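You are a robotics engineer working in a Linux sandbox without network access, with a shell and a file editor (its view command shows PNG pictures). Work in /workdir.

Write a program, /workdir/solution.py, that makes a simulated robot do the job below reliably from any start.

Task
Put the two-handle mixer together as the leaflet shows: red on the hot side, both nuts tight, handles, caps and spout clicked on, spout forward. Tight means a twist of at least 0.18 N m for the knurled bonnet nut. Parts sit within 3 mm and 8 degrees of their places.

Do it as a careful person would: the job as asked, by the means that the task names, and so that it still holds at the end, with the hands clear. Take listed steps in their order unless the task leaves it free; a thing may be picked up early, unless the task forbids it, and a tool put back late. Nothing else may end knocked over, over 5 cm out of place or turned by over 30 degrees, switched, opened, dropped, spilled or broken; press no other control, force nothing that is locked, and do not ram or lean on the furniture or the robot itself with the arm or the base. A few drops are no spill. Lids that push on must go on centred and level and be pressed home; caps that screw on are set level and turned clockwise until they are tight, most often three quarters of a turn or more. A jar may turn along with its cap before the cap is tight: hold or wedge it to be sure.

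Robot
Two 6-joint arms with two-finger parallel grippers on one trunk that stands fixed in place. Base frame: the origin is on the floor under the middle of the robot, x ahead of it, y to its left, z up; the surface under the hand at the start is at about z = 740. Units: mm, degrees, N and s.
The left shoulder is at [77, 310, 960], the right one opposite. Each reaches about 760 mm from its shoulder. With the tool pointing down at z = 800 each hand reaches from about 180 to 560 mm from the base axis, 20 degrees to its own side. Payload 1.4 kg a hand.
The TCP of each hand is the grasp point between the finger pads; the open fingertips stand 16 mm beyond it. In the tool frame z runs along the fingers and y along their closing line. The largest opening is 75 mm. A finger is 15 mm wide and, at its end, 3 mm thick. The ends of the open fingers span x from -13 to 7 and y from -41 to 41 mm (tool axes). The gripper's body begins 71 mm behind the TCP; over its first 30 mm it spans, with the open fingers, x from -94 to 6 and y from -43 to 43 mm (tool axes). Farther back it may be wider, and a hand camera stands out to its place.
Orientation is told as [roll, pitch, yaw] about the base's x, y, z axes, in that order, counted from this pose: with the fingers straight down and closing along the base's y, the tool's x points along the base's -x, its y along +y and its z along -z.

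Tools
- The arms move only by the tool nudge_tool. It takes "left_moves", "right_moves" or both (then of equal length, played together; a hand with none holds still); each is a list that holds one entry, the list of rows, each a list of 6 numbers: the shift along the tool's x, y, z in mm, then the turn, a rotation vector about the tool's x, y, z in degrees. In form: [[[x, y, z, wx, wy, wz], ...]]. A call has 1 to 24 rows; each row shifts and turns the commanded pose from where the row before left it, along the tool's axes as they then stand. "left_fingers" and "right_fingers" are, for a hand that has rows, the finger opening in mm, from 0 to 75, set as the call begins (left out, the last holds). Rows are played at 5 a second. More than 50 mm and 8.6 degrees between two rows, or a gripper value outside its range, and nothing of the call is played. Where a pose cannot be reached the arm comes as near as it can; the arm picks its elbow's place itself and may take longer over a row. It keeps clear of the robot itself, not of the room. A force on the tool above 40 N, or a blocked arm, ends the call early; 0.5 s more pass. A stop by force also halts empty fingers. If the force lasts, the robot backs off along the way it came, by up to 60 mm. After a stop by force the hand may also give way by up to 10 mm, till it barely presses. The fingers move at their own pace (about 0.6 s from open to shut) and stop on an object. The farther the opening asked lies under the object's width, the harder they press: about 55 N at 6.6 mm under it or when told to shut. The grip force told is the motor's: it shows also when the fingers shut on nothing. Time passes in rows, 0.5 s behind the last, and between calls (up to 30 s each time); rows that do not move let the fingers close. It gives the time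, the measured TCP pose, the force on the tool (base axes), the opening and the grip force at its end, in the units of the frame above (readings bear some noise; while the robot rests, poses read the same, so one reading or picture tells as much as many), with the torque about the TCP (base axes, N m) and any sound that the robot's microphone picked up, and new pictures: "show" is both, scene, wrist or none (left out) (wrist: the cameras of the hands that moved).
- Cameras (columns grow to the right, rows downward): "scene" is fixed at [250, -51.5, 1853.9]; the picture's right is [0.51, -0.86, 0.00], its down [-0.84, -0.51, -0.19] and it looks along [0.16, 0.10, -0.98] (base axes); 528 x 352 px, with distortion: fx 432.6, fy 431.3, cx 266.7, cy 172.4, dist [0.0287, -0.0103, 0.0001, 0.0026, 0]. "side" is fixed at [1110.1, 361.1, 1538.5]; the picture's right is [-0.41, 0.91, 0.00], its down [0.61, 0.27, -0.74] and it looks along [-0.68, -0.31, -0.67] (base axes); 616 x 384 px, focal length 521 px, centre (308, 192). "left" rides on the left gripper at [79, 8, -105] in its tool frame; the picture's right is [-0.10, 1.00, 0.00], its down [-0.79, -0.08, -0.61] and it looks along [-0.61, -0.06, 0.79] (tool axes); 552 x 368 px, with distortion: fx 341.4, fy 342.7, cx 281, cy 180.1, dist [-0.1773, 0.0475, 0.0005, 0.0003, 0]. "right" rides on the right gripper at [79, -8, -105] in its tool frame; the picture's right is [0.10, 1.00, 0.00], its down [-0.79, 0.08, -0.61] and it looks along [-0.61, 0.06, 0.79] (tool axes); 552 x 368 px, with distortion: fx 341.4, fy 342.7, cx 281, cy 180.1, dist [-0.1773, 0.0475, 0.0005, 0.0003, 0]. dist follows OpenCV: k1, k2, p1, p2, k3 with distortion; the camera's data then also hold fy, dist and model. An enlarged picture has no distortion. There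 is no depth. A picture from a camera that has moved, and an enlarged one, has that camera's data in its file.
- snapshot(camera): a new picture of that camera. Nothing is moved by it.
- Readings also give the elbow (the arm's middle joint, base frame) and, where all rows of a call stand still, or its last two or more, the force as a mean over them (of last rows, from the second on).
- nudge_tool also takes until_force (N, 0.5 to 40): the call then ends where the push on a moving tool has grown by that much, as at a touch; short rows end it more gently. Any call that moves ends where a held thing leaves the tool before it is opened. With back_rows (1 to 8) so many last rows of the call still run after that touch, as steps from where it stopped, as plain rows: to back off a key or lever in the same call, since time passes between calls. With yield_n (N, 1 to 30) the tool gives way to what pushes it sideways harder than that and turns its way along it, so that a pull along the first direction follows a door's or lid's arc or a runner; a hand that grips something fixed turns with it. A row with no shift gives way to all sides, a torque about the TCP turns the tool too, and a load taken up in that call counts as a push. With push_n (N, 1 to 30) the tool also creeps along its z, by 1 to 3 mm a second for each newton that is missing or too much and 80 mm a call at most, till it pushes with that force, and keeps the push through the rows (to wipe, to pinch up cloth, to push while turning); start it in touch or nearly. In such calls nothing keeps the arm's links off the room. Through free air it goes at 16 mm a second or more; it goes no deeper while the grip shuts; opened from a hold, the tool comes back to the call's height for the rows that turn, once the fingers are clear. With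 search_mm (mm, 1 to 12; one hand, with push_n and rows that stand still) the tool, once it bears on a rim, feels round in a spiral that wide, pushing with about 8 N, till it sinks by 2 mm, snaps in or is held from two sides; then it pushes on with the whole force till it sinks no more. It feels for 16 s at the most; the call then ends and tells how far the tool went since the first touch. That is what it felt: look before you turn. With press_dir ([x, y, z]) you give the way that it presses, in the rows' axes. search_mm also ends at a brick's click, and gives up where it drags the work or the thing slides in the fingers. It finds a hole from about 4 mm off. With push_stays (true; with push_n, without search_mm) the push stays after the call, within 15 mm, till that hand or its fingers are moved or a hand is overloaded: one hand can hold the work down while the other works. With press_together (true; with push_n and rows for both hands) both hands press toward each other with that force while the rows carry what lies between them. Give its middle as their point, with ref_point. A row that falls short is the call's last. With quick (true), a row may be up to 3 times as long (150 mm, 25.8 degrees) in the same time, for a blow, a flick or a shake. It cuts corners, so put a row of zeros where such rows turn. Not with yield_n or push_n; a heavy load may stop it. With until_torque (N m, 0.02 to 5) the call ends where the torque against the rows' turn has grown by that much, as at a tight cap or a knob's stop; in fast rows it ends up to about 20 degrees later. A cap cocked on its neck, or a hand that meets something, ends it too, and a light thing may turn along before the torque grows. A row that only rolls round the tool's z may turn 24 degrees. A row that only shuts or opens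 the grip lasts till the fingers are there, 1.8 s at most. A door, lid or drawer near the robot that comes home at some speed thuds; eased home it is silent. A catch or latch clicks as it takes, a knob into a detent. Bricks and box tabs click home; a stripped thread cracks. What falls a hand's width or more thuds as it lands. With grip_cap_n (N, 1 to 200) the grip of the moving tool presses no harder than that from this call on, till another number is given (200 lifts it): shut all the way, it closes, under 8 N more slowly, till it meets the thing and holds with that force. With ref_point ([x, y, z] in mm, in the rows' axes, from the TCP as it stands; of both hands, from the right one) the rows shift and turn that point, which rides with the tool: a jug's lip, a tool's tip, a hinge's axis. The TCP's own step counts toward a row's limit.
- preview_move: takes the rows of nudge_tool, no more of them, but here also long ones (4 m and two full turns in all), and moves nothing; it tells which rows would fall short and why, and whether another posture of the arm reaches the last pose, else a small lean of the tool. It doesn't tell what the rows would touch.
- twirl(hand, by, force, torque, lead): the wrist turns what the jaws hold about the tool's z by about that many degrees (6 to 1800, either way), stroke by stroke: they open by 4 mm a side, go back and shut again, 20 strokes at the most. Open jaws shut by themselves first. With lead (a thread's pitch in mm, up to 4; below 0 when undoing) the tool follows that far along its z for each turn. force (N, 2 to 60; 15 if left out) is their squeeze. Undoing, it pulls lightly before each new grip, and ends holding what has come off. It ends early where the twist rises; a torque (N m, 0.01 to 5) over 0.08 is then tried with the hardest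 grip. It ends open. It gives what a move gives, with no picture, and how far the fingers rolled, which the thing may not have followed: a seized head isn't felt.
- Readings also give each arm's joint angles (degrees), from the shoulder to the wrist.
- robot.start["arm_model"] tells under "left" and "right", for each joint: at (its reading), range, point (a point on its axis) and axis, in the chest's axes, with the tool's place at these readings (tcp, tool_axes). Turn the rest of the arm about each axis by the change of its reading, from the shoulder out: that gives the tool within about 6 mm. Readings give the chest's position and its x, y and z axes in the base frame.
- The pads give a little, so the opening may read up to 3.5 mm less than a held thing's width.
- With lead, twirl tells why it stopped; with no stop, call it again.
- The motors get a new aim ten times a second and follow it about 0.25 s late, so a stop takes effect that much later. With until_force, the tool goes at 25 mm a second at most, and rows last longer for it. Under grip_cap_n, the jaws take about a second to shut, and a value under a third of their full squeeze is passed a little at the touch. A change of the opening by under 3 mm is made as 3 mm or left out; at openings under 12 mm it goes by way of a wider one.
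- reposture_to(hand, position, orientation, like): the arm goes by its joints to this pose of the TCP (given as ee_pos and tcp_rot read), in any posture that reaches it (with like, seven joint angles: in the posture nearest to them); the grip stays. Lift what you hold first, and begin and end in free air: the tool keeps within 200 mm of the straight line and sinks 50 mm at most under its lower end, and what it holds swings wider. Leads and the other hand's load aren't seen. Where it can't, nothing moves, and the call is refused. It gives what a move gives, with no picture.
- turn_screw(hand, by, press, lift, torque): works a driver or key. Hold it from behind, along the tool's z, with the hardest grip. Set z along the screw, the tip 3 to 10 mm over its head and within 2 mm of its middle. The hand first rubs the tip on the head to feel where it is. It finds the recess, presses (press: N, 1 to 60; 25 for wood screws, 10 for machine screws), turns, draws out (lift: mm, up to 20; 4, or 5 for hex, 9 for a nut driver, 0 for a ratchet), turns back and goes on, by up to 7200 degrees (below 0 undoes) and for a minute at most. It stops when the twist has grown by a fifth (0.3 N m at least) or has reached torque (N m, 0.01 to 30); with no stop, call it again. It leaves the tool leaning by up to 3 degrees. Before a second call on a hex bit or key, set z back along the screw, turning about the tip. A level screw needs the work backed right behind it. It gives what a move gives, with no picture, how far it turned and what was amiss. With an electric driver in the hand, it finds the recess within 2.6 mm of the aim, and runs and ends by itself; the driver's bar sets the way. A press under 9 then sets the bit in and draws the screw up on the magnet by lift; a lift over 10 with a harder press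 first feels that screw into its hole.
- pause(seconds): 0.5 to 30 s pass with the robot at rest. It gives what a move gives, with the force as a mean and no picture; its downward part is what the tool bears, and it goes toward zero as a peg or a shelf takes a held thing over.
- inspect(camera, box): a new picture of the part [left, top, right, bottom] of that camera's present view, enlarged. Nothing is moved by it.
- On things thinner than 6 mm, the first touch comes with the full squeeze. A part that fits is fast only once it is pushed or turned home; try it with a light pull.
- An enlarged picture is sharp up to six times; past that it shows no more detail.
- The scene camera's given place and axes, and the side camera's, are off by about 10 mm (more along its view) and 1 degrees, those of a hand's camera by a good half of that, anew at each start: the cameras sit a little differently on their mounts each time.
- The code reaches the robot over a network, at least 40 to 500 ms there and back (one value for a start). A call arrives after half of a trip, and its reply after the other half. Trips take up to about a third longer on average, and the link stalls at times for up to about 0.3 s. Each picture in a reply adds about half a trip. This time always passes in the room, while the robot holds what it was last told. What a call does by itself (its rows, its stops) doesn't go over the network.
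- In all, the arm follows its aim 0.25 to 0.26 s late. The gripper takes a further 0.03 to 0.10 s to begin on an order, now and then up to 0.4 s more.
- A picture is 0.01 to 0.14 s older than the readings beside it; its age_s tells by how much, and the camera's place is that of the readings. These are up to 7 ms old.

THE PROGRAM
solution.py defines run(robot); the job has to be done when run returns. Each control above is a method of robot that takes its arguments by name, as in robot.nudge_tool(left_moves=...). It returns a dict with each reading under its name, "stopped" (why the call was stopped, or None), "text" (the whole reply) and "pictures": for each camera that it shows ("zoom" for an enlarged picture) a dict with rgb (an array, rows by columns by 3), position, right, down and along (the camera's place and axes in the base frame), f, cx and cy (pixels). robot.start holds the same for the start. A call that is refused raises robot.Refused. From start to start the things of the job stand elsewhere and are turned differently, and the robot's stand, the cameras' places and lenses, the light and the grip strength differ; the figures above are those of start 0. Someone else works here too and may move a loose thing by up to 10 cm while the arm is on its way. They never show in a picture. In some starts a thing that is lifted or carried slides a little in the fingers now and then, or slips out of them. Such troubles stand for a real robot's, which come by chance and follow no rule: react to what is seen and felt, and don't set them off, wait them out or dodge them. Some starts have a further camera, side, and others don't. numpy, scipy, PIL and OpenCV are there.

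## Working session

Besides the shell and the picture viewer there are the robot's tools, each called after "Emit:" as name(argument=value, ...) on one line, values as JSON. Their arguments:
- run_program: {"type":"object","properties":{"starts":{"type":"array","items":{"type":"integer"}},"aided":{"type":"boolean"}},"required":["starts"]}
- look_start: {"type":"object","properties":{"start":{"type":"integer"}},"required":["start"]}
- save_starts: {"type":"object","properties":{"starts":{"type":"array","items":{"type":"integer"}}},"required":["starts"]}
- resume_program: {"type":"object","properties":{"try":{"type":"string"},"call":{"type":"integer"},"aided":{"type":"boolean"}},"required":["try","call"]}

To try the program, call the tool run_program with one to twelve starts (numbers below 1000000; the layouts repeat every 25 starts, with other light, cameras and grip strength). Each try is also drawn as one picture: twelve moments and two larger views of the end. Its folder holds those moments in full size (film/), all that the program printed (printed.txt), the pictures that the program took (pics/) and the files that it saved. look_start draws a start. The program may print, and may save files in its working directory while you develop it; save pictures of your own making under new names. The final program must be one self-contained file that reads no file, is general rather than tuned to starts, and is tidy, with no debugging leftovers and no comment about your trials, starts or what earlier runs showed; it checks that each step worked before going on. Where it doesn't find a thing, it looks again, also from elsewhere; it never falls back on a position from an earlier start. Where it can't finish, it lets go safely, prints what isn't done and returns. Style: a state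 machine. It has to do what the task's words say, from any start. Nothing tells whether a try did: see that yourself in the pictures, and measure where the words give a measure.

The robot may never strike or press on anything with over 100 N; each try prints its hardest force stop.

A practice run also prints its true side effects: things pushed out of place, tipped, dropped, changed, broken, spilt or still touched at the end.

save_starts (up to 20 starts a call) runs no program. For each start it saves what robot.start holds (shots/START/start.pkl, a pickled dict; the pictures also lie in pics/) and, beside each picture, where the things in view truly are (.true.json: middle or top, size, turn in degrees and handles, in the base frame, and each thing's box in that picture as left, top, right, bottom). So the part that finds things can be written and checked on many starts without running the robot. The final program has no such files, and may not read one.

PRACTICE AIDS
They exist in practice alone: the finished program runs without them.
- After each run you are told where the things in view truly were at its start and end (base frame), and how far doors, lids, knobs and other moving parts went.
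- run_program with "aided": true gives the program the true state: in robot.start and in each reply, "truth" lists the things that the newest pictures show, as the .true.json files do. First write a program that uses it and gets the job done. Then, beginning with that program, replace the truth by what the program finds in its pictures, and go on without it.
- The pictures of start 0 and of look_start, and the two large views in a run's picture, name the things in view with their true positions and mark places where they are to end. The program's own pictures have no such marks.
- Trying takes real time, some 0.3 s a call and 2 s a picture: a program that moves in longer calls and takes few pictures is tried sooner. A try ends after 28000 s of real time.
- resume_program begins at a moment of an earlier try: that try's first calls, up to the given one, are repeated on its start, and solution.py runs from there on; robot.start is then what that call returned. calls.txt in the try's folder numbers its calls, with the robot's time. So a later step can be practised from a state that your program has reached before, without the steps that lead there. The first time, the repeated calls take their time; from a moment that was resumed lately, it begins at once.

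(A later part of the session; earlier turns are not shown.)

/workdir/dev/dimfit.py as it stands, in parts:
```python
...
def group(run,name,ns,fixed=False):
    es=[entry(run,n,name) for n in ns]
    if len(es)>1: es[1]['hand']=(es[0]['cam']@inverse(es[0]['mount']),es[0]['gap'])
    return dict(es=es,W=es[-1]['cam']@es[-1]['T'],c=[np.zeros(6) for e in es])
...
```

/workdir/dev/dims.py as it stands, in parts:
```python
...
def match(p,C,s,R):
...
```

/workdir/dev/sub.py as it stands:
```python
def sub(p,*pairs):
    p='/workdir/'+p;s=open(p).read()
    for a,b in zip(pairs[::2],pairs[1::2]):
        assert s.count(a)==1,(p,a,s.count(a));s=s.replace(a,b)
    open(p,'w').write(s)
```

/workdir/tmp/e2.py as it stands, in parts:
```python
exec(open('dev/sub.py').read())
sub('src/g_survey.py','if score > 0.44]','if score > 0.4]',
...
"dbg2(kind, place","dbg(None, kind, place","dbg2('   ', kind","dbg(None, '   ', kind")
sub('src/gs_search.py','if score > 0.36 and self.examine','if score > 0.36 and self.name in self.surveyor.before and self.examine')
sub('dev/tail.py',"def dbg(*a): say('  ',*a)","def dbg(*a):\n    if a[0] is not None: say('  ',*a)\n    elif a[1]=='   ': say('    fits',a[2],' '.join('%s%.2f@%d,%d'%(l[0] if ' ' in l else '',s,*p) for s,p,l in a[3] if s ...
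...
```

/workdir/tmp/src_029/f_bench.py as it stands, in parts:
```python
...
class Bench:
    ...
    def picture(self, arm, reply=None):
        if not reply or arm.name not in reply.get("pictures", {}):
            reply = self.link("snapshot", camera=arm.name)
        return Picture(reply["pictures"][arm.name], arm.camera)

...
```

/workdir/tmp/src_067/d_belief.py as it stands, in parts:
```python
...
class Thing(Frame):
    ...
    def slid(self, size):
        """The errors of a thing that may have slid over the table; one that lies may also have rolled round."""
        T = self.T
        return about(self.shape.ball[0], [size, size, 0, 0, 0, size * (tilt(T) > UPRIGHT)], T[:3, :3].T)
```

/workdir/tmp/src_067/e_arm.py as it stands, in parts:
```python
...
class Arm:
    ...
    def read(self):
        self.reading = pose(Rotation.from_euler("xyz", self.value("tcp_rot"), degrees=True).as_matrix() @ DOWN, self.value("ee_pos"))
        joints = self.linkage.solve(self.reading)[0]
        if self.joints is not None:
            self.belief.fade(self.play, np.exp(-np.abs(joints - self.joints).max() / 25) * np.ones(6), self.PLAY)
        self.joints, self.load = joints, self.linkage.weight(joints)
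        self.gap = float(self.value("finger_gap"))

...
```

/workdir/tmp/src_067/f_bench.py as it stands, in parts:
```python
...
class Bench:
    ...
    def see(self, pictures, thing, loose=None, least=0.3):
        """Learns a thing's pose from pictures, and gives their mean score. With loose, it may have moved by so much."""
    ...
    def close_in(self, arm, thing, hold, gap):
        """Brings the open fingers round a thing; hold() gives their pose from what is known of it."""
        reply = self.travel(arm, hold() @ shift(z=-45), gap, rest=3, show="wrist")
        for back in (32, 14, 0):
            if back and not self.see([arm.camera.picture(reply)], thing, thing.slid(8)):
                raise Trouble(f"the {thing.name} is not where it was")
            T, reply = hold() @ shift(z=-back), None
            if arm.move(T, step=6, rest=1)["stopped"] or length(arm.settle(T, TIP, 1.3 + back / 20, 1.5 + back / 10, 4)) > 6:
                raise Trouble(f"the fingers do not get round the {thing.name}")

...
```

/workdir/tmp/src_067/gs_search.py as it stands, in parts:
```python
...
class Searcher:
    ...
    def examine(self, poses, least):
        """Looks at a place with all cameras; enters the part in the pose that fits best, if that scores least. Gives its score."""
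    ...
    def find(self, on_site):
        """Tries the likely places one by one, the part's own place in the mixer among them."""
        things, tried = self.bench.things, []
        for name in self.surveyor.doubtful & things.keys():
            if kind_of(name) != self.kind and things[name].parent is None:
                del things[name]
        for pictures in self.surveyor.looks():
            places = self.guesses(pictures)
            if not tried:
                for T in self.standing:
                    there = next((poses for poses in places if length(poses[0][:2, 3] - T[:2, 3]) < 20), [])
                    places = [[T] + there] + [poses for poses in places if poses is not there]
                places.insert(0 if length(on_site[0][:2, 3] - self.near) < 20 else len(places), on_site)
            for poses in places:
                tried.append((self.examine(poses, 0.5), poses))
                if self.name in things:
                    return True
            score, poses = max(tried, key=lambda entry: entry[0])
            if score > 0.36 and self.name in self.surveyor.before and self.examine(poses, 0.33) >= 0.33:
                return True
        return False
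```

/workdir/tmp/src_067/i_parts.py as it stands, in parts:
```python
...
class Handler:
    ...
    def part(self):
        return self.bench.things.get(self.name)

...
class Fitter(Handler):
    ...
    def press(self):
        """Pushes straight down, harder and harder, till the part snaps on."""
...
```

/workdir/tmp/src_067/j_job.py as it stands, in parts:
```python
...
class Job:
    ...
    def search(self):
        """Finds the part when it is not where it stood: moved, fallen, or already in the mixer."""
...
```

View /workdir/tmp/a.png

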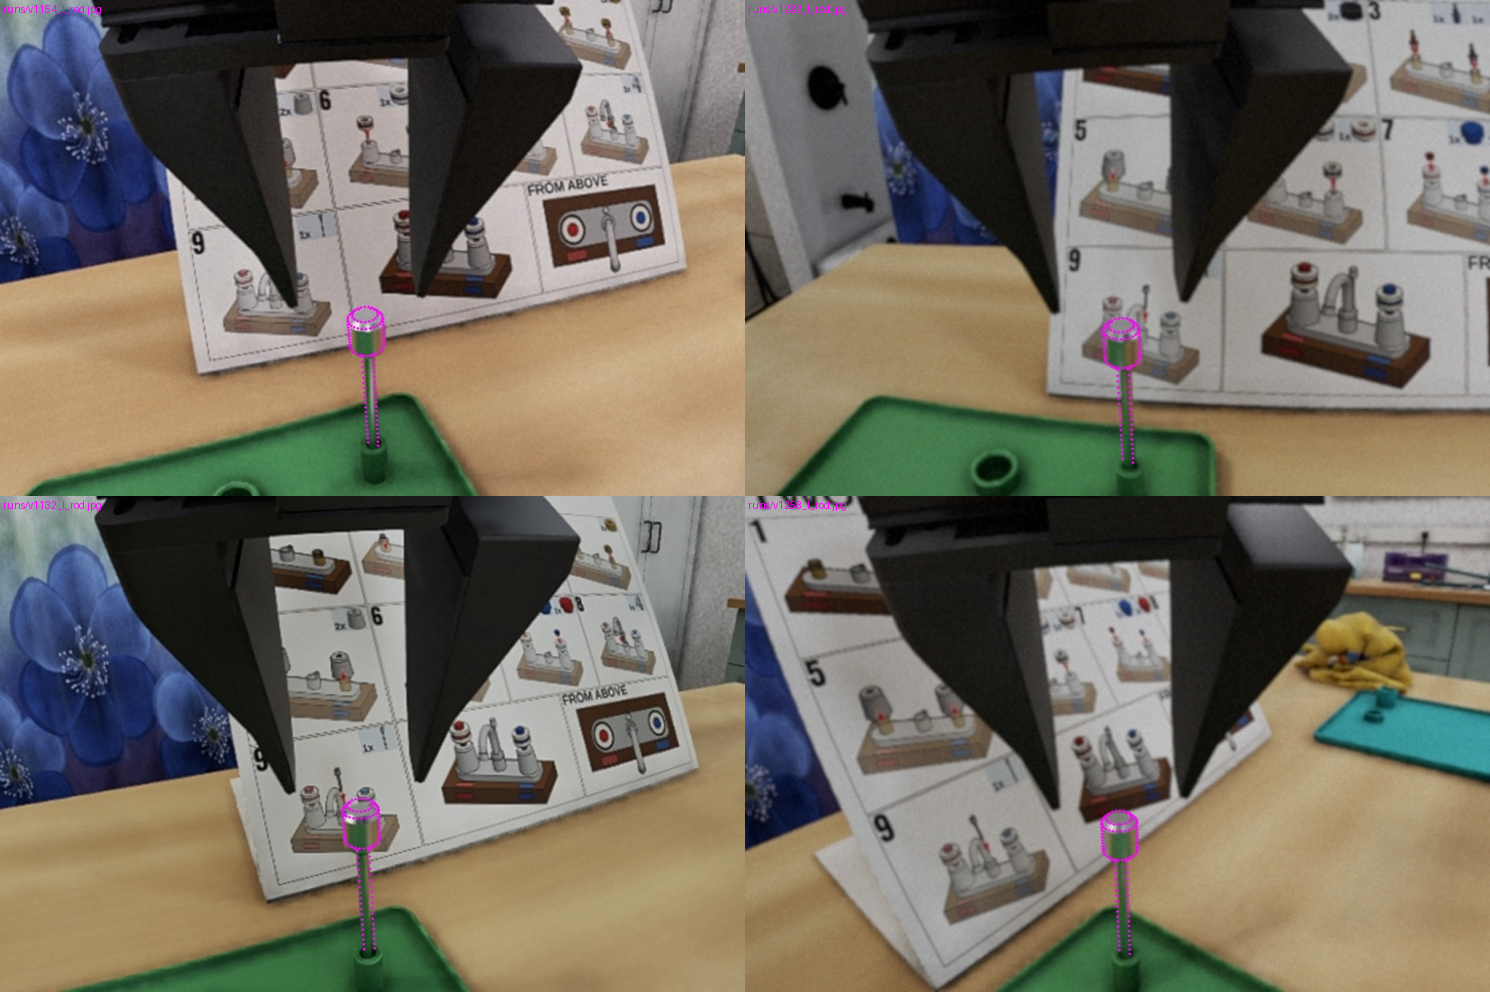

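```bash
cd /workdir && python3 - <<'E'
exec(open('dev/sub.py').read())
sub('src/f_bench.py','''        for back in (32, 14, 0):
            if back and not self.see([arm.camera.picture(reply)], thing, thing.slid(8)):''','''        least = 0.2 if thing.name == "rod" else 0.3    # the thin rod mirrors what lies round it
        for back in (32, 14, 0):
            if back and not self.see([arm.camera.picture(reply)], thing, thing.slid(8), least):''')
sub('src/gs_search.py','''                tried.append((self.examine(poses, 0.5), poses))
''','''                expected = any(T is poses[0] for T in self.standing)
                tried.append((self.examine(poses, 0.42 if expected else 0.5), poses))
''')
E
cat > dev/margins.py <<'E'
import glob,re,collections,sys
sc=collections.defaultdict(list);probes=collections.defaultdict(list);press=collections.defaultdict(list);insp=collections.defaultdict(list);shut=collections.defaultdict(list);fits=collections.defaultdict(list);states=collections.Counter();fing=[]
for f in [f for r in sys.argv[1:] for f in glob.glob(f'/workdir/runs/{r}_*/log.txt')]:
    st=None;n=f.split('start')[1].split('/')[0];last=None;np_=0
    for l in open(f):
        m=re.match(r"\d+ == (\w+) \[(?:'(.*?)')?\]",l)
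        if m:
            if st=='INSERT': probes[kind].append((np_,n))
            if last: press[kind].append(last)
            st=m.group(1);part=m.group(2) or '-';kind=part.split()[-1];last=None;np_=0;states[st]+=1
        m=re.match(r"\d+   see (.*?) (NO|0\.\d+) (.*) moved",l)
        if m:
            best=max(map(float,re.findall(r':(-?\d\.\d+)',m.group(3))))
            who='self' if m.group(1)==part else m.group(1).split()[-1]
            if st!='SEARCH': sc[st,who if who=='body' else kind+'/'+who].append((best,n))
            if st=='INSERT' and who=='self': np_+=1
        m=re.search(r"press (\d+) .*\[ *(\S+) +(\S+) +(\S+?) *\]$",l)
        if m: last=(int(m.group(1)),float(m.group(4)),n)
        m=re.search(r"INSPECT (.*?) (\S+) \[(.*)\]",l)
        if m: v=list(map(float,m.group(3).split()));insp[kind].append((max(abs(v[2])/2.5,(v[0]**2+v[1]**2)**.5/2.5,(v[3]**2+v[4]**2)**.5/6),n))
        m=re.search(r" shut (\S+) ",l)
        if m: shut[kind].append(float(m.group(1)))
        m=re.search(r" fingers \w+ (\S+) ",l)
        if m: fing.append(round(float(m.group(1)),2))
print('lowest best-picture scores (below 0.4)')
for k,v in sorted(sc.items()):
    v=sorted(v)
    if v[0][0]<0.4: print(' ',k,len(v),[x for x in v[:6] if x[0]<0.4])
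print('probes',{k:[x for x in sorted(v)[::-1][:5] if x[0]>1] for k,v in probes.items()})
print('press',{k:sorted(v)[::-1][:4] for k,v in press.items()})
print('inspect share of limit',{k:[(round(a,2),n) for a,n in sorted(v)[::-1][:2]] for k,v in insp.items()})
print('shut',{k:(min(v),max(v)) for k,v in shut.items()});print('fingers',sorted(fing)[:6]);print(dict(states))
E
python3 dev/margins.py 067 068
```

```text
lowest best-picture scores (below 0.4)
  ('CHECK', 'body') 616 [(0.0, '258'), (0.0, '332'), (0.0, '345'), (0.0, '401'), (0.0, '404'), (0.0, '406')]
  ('FETCH', 'bell/self') 131 [(0.17, '342')]
  ('FETCH', 'cap/self') 133 [(0.01, '335')]
  ('FETCH', 'handle/self') 135 [(0.02, '345')]
  ('FETCH', 'rod/self') 70 [(0.28, '401'), (0.28, '406'), (0.28, '406'), (0.29, '409'), (0.32, '342'), (0.34, '335')]
  ('FETCH', 'seat/self') 140 [(0.16, '401')]
  ('INSERT', 'body') 311 [(0.34, '390'), (0.35, '402'), (0.35, '409'), (0.35, '412'), (0.36, '416'), (0.37, '215')]
  ('INSERT', 'seat/self') 44 [(0.32, '379'), (0.35, '409'), (0.36, '401')]
  ('OFFER', 'body') 616 [(0.35, '412'), (0.36, '335'), (0.36, '345'), (0.36, '367'), (0.36, '409'), (0.36, '414')]
probes {'seat': [], 'cartridge': [], 'nut': [], 'bell': [], 'handle': [], 'cap': [(2, '367')], 'spout': [], 'rod': [(2, '416'), (2, '332')]}
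press {'handle': [(20, 20.1, '413'), (20, 19.5, '411'), (20, 19.4, '258'), (20, 19.1, '332')], 'cap': [(29, 26.7, '342'), (26, 26.5, '402'), (26, 26.4, '390'), (26, 26.2, '375')], 'spout': [(29, 26.3, '332'), (29, 25.7, '258'), (26, 26.1, '412'), (26, 25.5, '409')]}
inspect share of limit {'cartridge': [(0.26, '413'), (0.25, '416')], 'nut': [(0.32, '409'), (0.32, '401')], 'bell': [(0.5, '409'), (0.46, '379')], 'handle': [(0.46, '411'), (0.44, '412')], 'cap': [(0.78, '411'), (0.76, '367')], 'spout': [(0.31, '411'), (0.26, '332')], 'rod': [(0.88, '345'), (0.79, '416')]}
shut {'seat': (14.8, 15.6), 'cartridge': (9.9, 10.6), 'nut': (31.2, 32.1), 'bell': (41.8, 43.7), 'handle': (41.6, 43.2), 'cap': (20.1, 20.9), 'spout': (16.2, 16.6), 'rod': (12.8, 13.1)}
fingers [0.68, 0.69, 0.69, 0.7, 0.71, 0.71]
{'SURVEY': 476, 'CALIBRATE': 44, 'STUDY': 44, 'HAUL': 45, 'FETCH': 321, 'OFFER': 311, 'INSERT': 308, 'FASTEN': 308, 'CHECK': 308, 'ADVANCE': 308, 'RECOVER': 11, 'SEARCH': 16, 'SET_DOWN': 2}
```

```bash
cd /workdir && grep -h "INSPECT.* cap" runs/06[78]_*/log.txt | sed 's/.*\[//;s/\]//' | python3 -c "
import sys,numpy as np
a=np.array([list(map(float,l.split())) for l in sys.stdin]);print('cap',a.mean(0).round(2),a.std(0).round(2),a.min(0),a.max(0))"; grep -h "INSPECT rod" runs/06[78]_*/log.txt | sed 's/.*\[//;s/\]//' | python3 -c "
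import sys,numpy as np
a=np.array([list(map(float,l.split())) for l in sys.stdin]);print('rod',a.mean(0).round(2),a.std(0).round(2),a.min(0),a.max(0))"; for n in 390 402 412 416; do awk '/==/{s=$0} /see body 0\.[123]/{print s " :: " $0}' runs/06[78]_start$n/log.txt | grep "INSERT\|OFFER" | sed 's/t=.*:://' | cut -c1-150| head -4; done; for n in 379 409 401; do awk '/==/{s=$0} /see .* seat 0\.[23]/{print s " :: " $0}' runs/06[78]_start$n/log.txt | sed 's/t=.*:://' | cut -c1-190| head -4; done; grep -v "option\|lower\|fits\|settle\|lift\|RECOVER\|SURVEY\|see body\|guess" runs/068_start402/log.txt | awk '/stopped in row/{c=26} c&&c--' | cut -c1-170
```

```text
cap [ 0.04  0.34 -1.39 -0.13 -0.06 -0.46] [ 0.26  0.25  0.26  0.17  0.15 45.39] [ -0.46  -0.23  -1.96  -0.47  -0.44 -60.01] [ 0.69  0.77 -0.69  0.32  0.34 59.96]
rod [  0.03   0.06  -1.49  -0.73   0.31 -26.95] [0.08 0.07 0.34 1.28 0.76 6.29] [ -0.15  -0.08  -2.19  -2.72  -1.04 -30.59] [  0.22   0.22  -0.85   1.93   1.73 -10.08]
638 == OFFER ['hot bell']  644   see body 0.26 lz:0.52 rz:0.00(0x) moved [ 0.  0.  0.  0.  0. -0.]
644 == INSERT ['hot bell']  648   see body 0.25 lz:0.49 rz:0.00(0x) moved [-0. -0.  0.  0.  0.  0.]
706 == OFFER ['cold bell']  711   see body 0.23 rz:0.45 lz:0.00(0x) moved [-0. -0.  0.  0.  0. -0.]
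711 == INSERT ['cold bell']  715   see body 0.22 rz:0.45 lz:0.00(0x) moved [-0.  0.  0.  0.  0.  0.]
750 == OFFER ['hot bell']  756   see body 0.26 lz:0.51 rz:0.00(0x) moved [ 0.  0.  0.  0.  0. -0.]
756 == INSERT ['hot bell']  760   see body 0.25 lz:0.51 rz:0.00(0x) moved [-0. -0.  0.  0.  0.  0.]
823 == OFFER ['cold bell']  828   see body 0.25 rz:0.50 lz:0.00(0x) moved [ 0. -0.  0.  0.  0. -0.]
828 == INSERT ['cold bell']  832   see body 0.23 rz:0.47 lz:0.00(0x) moved [ 0. -0.  0.  0.  0.  0.]
622 == OFFER ['hot bell']  628   see body 0.31 lz:0.62 rz:0.00(0x) moved [ 0.  0.  0.  0.  0. -0.]
628 == INSERT ['hot bell']  632   see body 0.30 lz:0.60 rz:0.00(0x) moved [ 0.  0.  0.  0.  0. -0.]
691 == OFFER ['cold bell']  696   see body 0.23 rz:0.47 lz:0.00(0x) moved [-0. -0.  0.  0.  0. -0.]
696 == INSERT ['cold bell']  700   see body 0.25 rz:0.50 lz:0.00(0x) moved [-0.  0.  0.  0.  0.  0.]
701 == OFFER ['hot bell']  706   see body 0.26 lz:0.51 rz:0.00(0x) moved [-0. -0.  0.  0.  0. -0.]
706 == INSERT ['hot bell']  710   see body 0.27 lz:0.54 rz:0.00(0x) moved [-0. -0.  0.  0.  0. -0.]
772 == OFFER ['cold bell']  778   see body 0.23 rz:0.46 lz:0.00(0x) moved [-0. -0.  0.  0.  0. -0.]
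778 == INSERT ['cold bell']  782   see body 0.22 rz:0.45 lz:0.00(0x) moved [0. 0. 0. 0. 0. 0.]
236 == INSERT ['hot seat']  240   see hot seat 0.34 lz:0.28 rz:0.40 | lz:0.28 rz:0.40 | rz:0.40 lz:0.26 moved [-0.   0.1 -0.1 -0.   0.   0. ]
213 == INSERT ['hot seat']  218   see hot seat 0.28 lz:0.25 rz:0.31 | lz:0.27 rz:0.34 | rz:0.35 lz:0.26 moved [ 0.  -0.   0.1  0.4 -0.  -0. ]
154 == INSERT ['hot seat']  158   see hot seat 0.38 lz:0.25 rz:0.52 | lz:0.25 rz:0.53 | rz:0.53 lz:0.24 moved [-0.   0.1 -0.1 -0.   0.  -0. ]
216 == SEARCH ['cold seat']  221   see cold seat 0.28 sz:0.35 rz:0.21 moved [6.  0.3 0.4 6.7 9.  0.3]
216 == SEARCH ['cold seat']  221   see cold seat 0.30 sz:0.30 rz:0.29 moved [ 5.  -0.  -0.2  9.4 -5.4  0.5]
216 == SEARCH ['cold seat']  221   see cold seat 0.26 sz:0.29 rz:0.23(19) moved [ 8.2 -0.   2.2 -6.3 -1.  -0.3]
   [244] nudge_tool: heard: thud | stopped in row 19 (right hand): the held thing left the tool; the commanded pose is now the measured one
Trouble: the right hand was stopped on its way.
263    body [303.4   6.  -92. ] {'nut': [[378, -175], [376, 189]], 'hot cap': [[399, 409]], 'bell': [[522, -211], [520, 339]], 'cold handle': [[523, -290]], 'hot handle':
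263 == SEARCH ['cold seat'] t=296 real=461 cpu=59 mem=278
265    well (76, 0) [24. 27. 36. 41.] 24.096226
270   see cold seat 0.25 sz:0.34 lz:0.40(12) rz:0.20(0x) moved [ 0.9 -1.2  3.  -9.6 -9.3  1. ]
270   see cold seat 0.51 sz:0.49 lz:0.44 rz:0.61 moved [ 2.8 -0.9 -0.5 -4.4 -4.1 -0.1]
270   see cold seat 0.55 sz:0.56 lz:0.60 rz:0.48 moved [ 2.3  0.3  0.3 -1.2 -0.9  0.2]
270   see cold seat 0.21 sz:0.36 lz:0.26 rz:0.20(0x) moved [-1.1  0.2 -0.6  0.8 -0.8  0.1]
270   see cold seat 0.10 sz:0.13(0x) lz:0.19(0x) rz:0.30(12) moved [ 2.7 -2.  -3.  -3.7 15.8 -0.2]
270   see cold seat 0.24 sz:0.34 lz:0.39(12) rz:0.20(0x) moved [ 0.6 -0.5  3.1 -6.9 -8.3  0.8]
270   see cold seat 0.19 sz:0.32 lz:0.17(0x) rz:0.24 moved [ 4.5  0.5 -0.3  5.2 -1.7  0.1]
270   see cold seat 0.25 sz:0.46 lz:0.29(16) rz:0.17(0x) moved [  0.9  -1.6   0.3 -15.9  -2.2  -0.1]
270    examine [(0, np.float64(0.25)), (94, np.float64(0.51)), (89, np.float64(0.55)), (103, np.float64(0.21)), (104, np.float64(0.1)), (3, np.float64(0.24)), (79, np.flo
272 == FETCH ['cold seat'] t=330 real=507 cpu=65 mem=278
273   see cold seat 0.58 r:0.58 moved [-0.2 -0.  -0.  -0.1  0.5 -0.1]
275   see cold seat 0.58 r:0.58 moved [-0.1 -0.  -0.  -0.  -0.1  0.1]
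279    shut 15.2 6.2
282 == SET_DOWN ['cold seat'] t=347 real=521 cpu=66 mem=278
282    spot [ 305. -275.  758.] lean -37.0 worth 2.830990003395436 tilt 22.44356673140341
306    body [303.3   6.3 -91.9] {'seat': [[303, -266]], 'nut': [[379, -174], [376, 189]], 'hot cap': [[398, 410]], 'cold handle': [[523, -290]], 'bell': [[522, -210], [52
306 == SEARCH ['cold seat'] t=369 real=565 cpu=74 mem=330
308    well (76, 0) [28. 30. 40. 46.] 27.692795
311   see cold seat 0.63 sz:0.70 lz:0.57 moved [-0.5  0.9  3.9  0.1  1.1 -0. ]
311   see cold seat 0.63 sz:0.70 lz:0.56 moved [-0.3  0.4  3.6 -1.5 -1.  -0. ]
311   see cold seat 0.41 sz:0.57 lz:0.25 moved [-2.8  0.2 -0.7  2.6 10.4 -0.1]
   [590] nudge_tool: stopped in row 13 (left hand): the torque grew by the amount asked; the commanded pose is now the measured one
590    stroke 94 -0.09 [ 0.49 -1.55  0.24] 31.2
591    extra 4.0 0.8 0.29
592    extra 6.0 2.0 0.42
594    tight 1099.7156835516835
594 == CHECK ['hot nut'] t=794 real=1203 cpu=125 mem=331
597   see hot nut 0.57 lz:0.52 rz:0.61 | lz:0.52 rz:0.62 | rz:0.63 lz:0.49 moved [-0.1 -0.2 -0.3  0.1 -0.  -0. ]
597    INSPECT hot nut 0.5655578566301629 [ -0.07   0.25  -0.58  -0.12  -0.08 -40.  ]
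597 == ADVANCE ['hot nut'] t=796 real=1209 cpu=127 mem=331
617    body [303.2   6.5 -91.9] {'nut': [[379, -174]], 'hot cap': [[398, 410]], 'bell': [[522, -210], [519, 340]], 'cold handle': [[523, -290]], 'hot handle': [[491, 196]
617 == FETCH ['cold nut'] t=806 real=1225 cpu=131 mem=331
618   see cold nut 0.62 sz:0.62 moved [-0.  -0.9  0.  -0.1 -0.2  0. ]
619   see cold nut 0.57 r:0.57 moved [-0.1  0.1 -0.   0.   0.1 -0. ]
621   see cold nut 0.58 r:0.58 moved [-0.  -0.  -0.   0.1  0.1 -0. ]
626    shut 31.6 49.7
629 == OFFER ['cold nut'] t=828 real=1243 cpu=132 mem=331
634   see cold cartridge 0.59 rz:0.59 lz:0.59 moved [ 0.   0.1  0.   0.1  0.  -0. ]
634   see cold nut 0.54 rz:0.53 lz:0.54 | rz:0.56 lz:0.57 | lz:0.57 rz:0.57 moved [-0.   2.  -2.4 -0.2 -0.2  0. ]
634 == INSERT ['cold nut'] t=836 real=1260 cpu=134 mem=331
638   see cold cartridge 0.60 rz:0.62 lz:0.59 moved [ 0.1  0.  -0.   0.  -0.   0. ]
638   see cold nut 0.57 rz:0.57 lz:0.57 | rz:0.59 lz:0.59 | lz:0.59 rz:0.58 moved [ 0.   0.1 -0.   0.1 -0.1  0. ]
655 == FASTEN ['cold nut'] t=860 real=1295 cpu=136 mem=331
659    free [np.float64(0.03)]
664    stroke 168 0.06 [-0.04  0.74 -1.14] 31.8
672    stroke 167 0.11 [-0.3   1.36 -1.98] 31.6
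679    stroke 167 0.07 [-0.7   1.36 -0.68] 31.6
   [712] nudge_tool: stopped in row 14 (right hand): the torque grew by the amount asked; the commanded pose is now the measured one
712    stroke 99 -0.13 [-2.73 -1.08 -0.28] 31.2
713    extra 4.0 0.6 0.28
714    extra 6.0 1.8 0.38
716    tight 1105.4402357124022
716 == CHECK ['cold nut'] t=982 real=1487 cpu=136 mem=331
719   see cold nut 0.53 rz:0.47 lz:0.59 | rz:0.46 lz:0.59 | lz:0.59 rz:0.46 moved [ 0.  -0.2 -0.3  0.3 -0.  -0. ]
719    INSPECT cold nut 0.5260827463646705 [-0.02  0.08 -0.63  0.17  0.1  50.01]
719 == ADVANCE ['cold nut'] t=984 real=1493 cpu=137 mem=331
739    body [303.2   6.5 -91.9] {'hot cap': [[398, 410]], 'cold handle': [[523, -290]], 'bell': [[522, -210], [519, 340]], 'hot handle': [[491, 196]], 'cold cap': [[469, 
739 == FETCH ['hot bell'] t=994 real=1511 cpu=140 mem=331
740   see hot bell 0.60 sz:0.60 moved [-0.2 -0.   0.  -0.  -0.1  0. ]
741   see hot bell 0.55 l:0.55 moved [-0.1  0.1 -0.1  0.2  0.1 -0. ]
743   see hot bell 0.56 l:0.56 moved [ 0.   0.1 -0.1  0.2  0.1  0. ]
747    shut 43.2 30.0
750 == OFFER ['hot bell'] t=1014 real=1528 cpu=141 mem=331
756   see hot cartridge 0.28 lz:0.00(0x) rz:0.57 moved [ 0.  0.  0.  0. -0. -0.]
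756   see hot bell 0.59 lz:0.60 rz:0.57 moved [-0.3  1.7 -1.4  0.1  0.5  0. ]
756 == INSERT ['hot bell'] t=1025 real=1545 cpu=143 mem=331
760   see hot cartridge 0.27 lz:0.00(0x) rz:0.53 moved [-0.  0.  0.  0.  0.  0.]
760   see hot bell 0.62 lz:0.60 rz:0.63 moved [-0.  -0.  -0.  -0.   0.1  0. ]
788 == FASTEN ['hot bell'] t=1060 real=1587 cpu=143 mem=331
788 == CHECK ['hot bell'] t=1060 real=1587 cpu=143 mem=331
793   see hot bell 0.62 lz:0.67 rz:0.58 moved [-0.  -0.4 -0.8  0.5 -0.1 -0. ]
793    INSPECT hot bell 0.6207687552499737 [ -0.22  -0.15  -1.04   0.27  -0.31 -40.06]
793 == ADVANCE ['hot bell'] t=1066 real=1596 cpu=145 mem=331
   [889] nudge_tool: stopped in row 5 (left hand): the held thing left the tool; the commanded pose is now the measured one
Trouble: the left hand was stopped on its way.
908    body [303.    6.5 -91.9] {'hot cap': [[397, 410]], 'hot handle': [[487, 196]], 'cold handle': [[523, -290]], 'cold cap': [[469, -147]]} missing set() doubtful {'ho
908 == SEARCH ['hot handle'] t=1172 real=1745 cpu=156 mem=331
913   see hot handle 0.65 sz:0.58 lz:0.67 rz:0.69 moved [ 0.3 -0.4 -1.7 -0.2 -0.4  0.2]
913   see hot handle 0.35 sz:0.56 lz:0.28(13) rz:0.20 moved [ 1.1 -0.1 -5.9  0.7 -0.8  0. ]
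913   see hot handle 0.65 sz:0.58 lz:0.67 rz:0.69 moved [-1.2  0.5 -1.1  1.6  3.1  0.3]
913   see hot handle 0.17 sz:0.50 lz:0.18(0x) rz:0.15(0x) moved [ 0.4  0.2 -0.1  1.  -0.9  0. ]
913   see hot handle 0.35 sz:0.54 lz:0.30(12) rz:0.22 moved [  6.   -4.6  -3.6 -10.  -11.1   0.1]
913   see hot handle 0.35 sz:0.56 lz:0.27 rz:0.21 moved [  8.9   2.7  -3.4   7.1 -20.3   0.1]
913   see hot handle 0.65 sz:0.59 lz:0.67 rz:0.70 moved [  6.3   0.1  -3.2  -0.  -13.7   0.1]
913   see hot handle 0.20 sz:0.31(13) lz:0.28 rz:0.10(0x) moved [ 13.2  -5.8   1.5 -11.2 -23.4  -0.5]
913    examine [(0, np.float64(0.65)), (17, np.float64(0.35)), (4, np.float64(0.65)), (162, np.float64(0.17)), (17, np.float64(0.35)), (13, np.float64(0.35)), (14, np.flo
915 == FETCH ['hot handle'] t=1200 real=1776 cpu=167 mem=331
916   see hot handle 0.64 l:0.64 moved [ 0.1  0.  -0.5  0.1  0.1  0. ]
918   see hot handle 0.64 l:0.64 moved [ 0.   0.  -0.2  0.1  0.  -0. ]
922    shut 41.8 50.0
925 == OFFER ['hot handle'] t=1216 real=1794 cpu=168 mem=331
930   see hot cartridge 0.46 lz:0.40 rz:0.53 moved [ 0.   0.  -0.   0.1 -0.1 -0. ]
930   see hot handle 0.58 lz:0.57 rz:0.59 | lz:0.57 rz:0.60 | rz:0.60 lz:0.57 moved [-0.   1.  -0.2  0.1  0.2  0. ]
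930 == INSERT ['hot handle'] t=1225 real=1812 cpu=170 mem=331
934   see hot cartridge 0.57 lz:0.59 rz:0.56 moved [ 0.   0.  -0.   0.1 -0.   0.1]
934   see hot handle 0.58 lz:0.55 rz:0.60 | lz:0.56 rz:0.60 | rz:0.59 lz:0.55 moved [-0.  -0.   0.  -0.1  0.1 -0. ]
952 == FASTEN ['hot handle'] t=1249 real=1851 cpu=171 mem=331
953    press 8 [-0.64  0.38  0.  ] [-1.6  0.8  7.4]
954    press 11 [-0.92  0.5  -0.39] [-0.5 -0.2 11.5]
```

```bash
cd /workdir; ls; wc -l src/*; cat dev/rel.sh; cat dev/b.sh; diff -r src tmp/src_067 | head -50; df -h /workdir | tail -1; du -sh runs
```

```text
dev
pics
runs
shots
solution.py
src
start0
tmp
   161 src/a_geometry.py
   245 src/b_shapes.py
   155 src/c_vision.py
   135 src/d_belief.py
   179 src/e_arm.py
   211 src/f_bench.py
   259 src/g_survey.py
   135 src/gs_search.py
   122 src/h_body.py
   462 src/i_parts.py
   173 src/j_job.py
  2237 total
#!/bin/bash
# dev/rel.sh [out]  -> release build
cd /workdir; out=${1:-solution.py}; cat src/*.py | grep -v '^ *dbg(' > $out
python3 -c "import ast;ast.parse(open('$out').read())"; grep -n "dbg\|open(" $out; python3 -m pyflakes $out 2>/dev/null; wc -l $out
#!/bin/bash
# dev/b.sh [experiment.py] [run call]   -> development build
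cd /workdir; cat src/*.py dev/tail.py > solution.py
[ -n "$1" ] && [ "$1" != "-" ] && cat "$1" >> solution.py
if [ -n "$2" ]; then python3 - "$2" "$3" >> solution.py <<'P'
import sys,base64,zlib
print('CALL0=%s\nCKPT=%r'%(sys.argv[2],base64.b64encode(zlib.compress(open(f'/workdir/runs/{sys.argv[1]}/ck{sys.argv[2]}.pkl','rb').read())).decode()))
P
fi
python3 -c "import ast;ast.parse(open('/workdir/solution.py').read())"
diff -r src/f_bench.py tmp/src_067/f_bench.py
197d196
<         least = 0.2 if thing.name == "rod" else 0.3    # the thin rod mirrors what lies round it
199c198
<             if back and not self.see([arm.camera.picture(reply)], thing, thing.slid(8), least):
---
>             if back and not self.see([arm.camera.picture(reply)], thing, thing.slid(8)):
diff -r src/gs_search.py tmp/src_067/gs_search.py
128,129c128
<                 expected = any(T is poses[0] for T in self.standing)
<                 tried.append((self.examine(poses, 0.42 if expected else 0.5), poses))
---
>                 tried.append((self.examine(poses, 0.5), poses))
/dev/vda        252G  5.4G   76G   7% /
3.1G	runs
```

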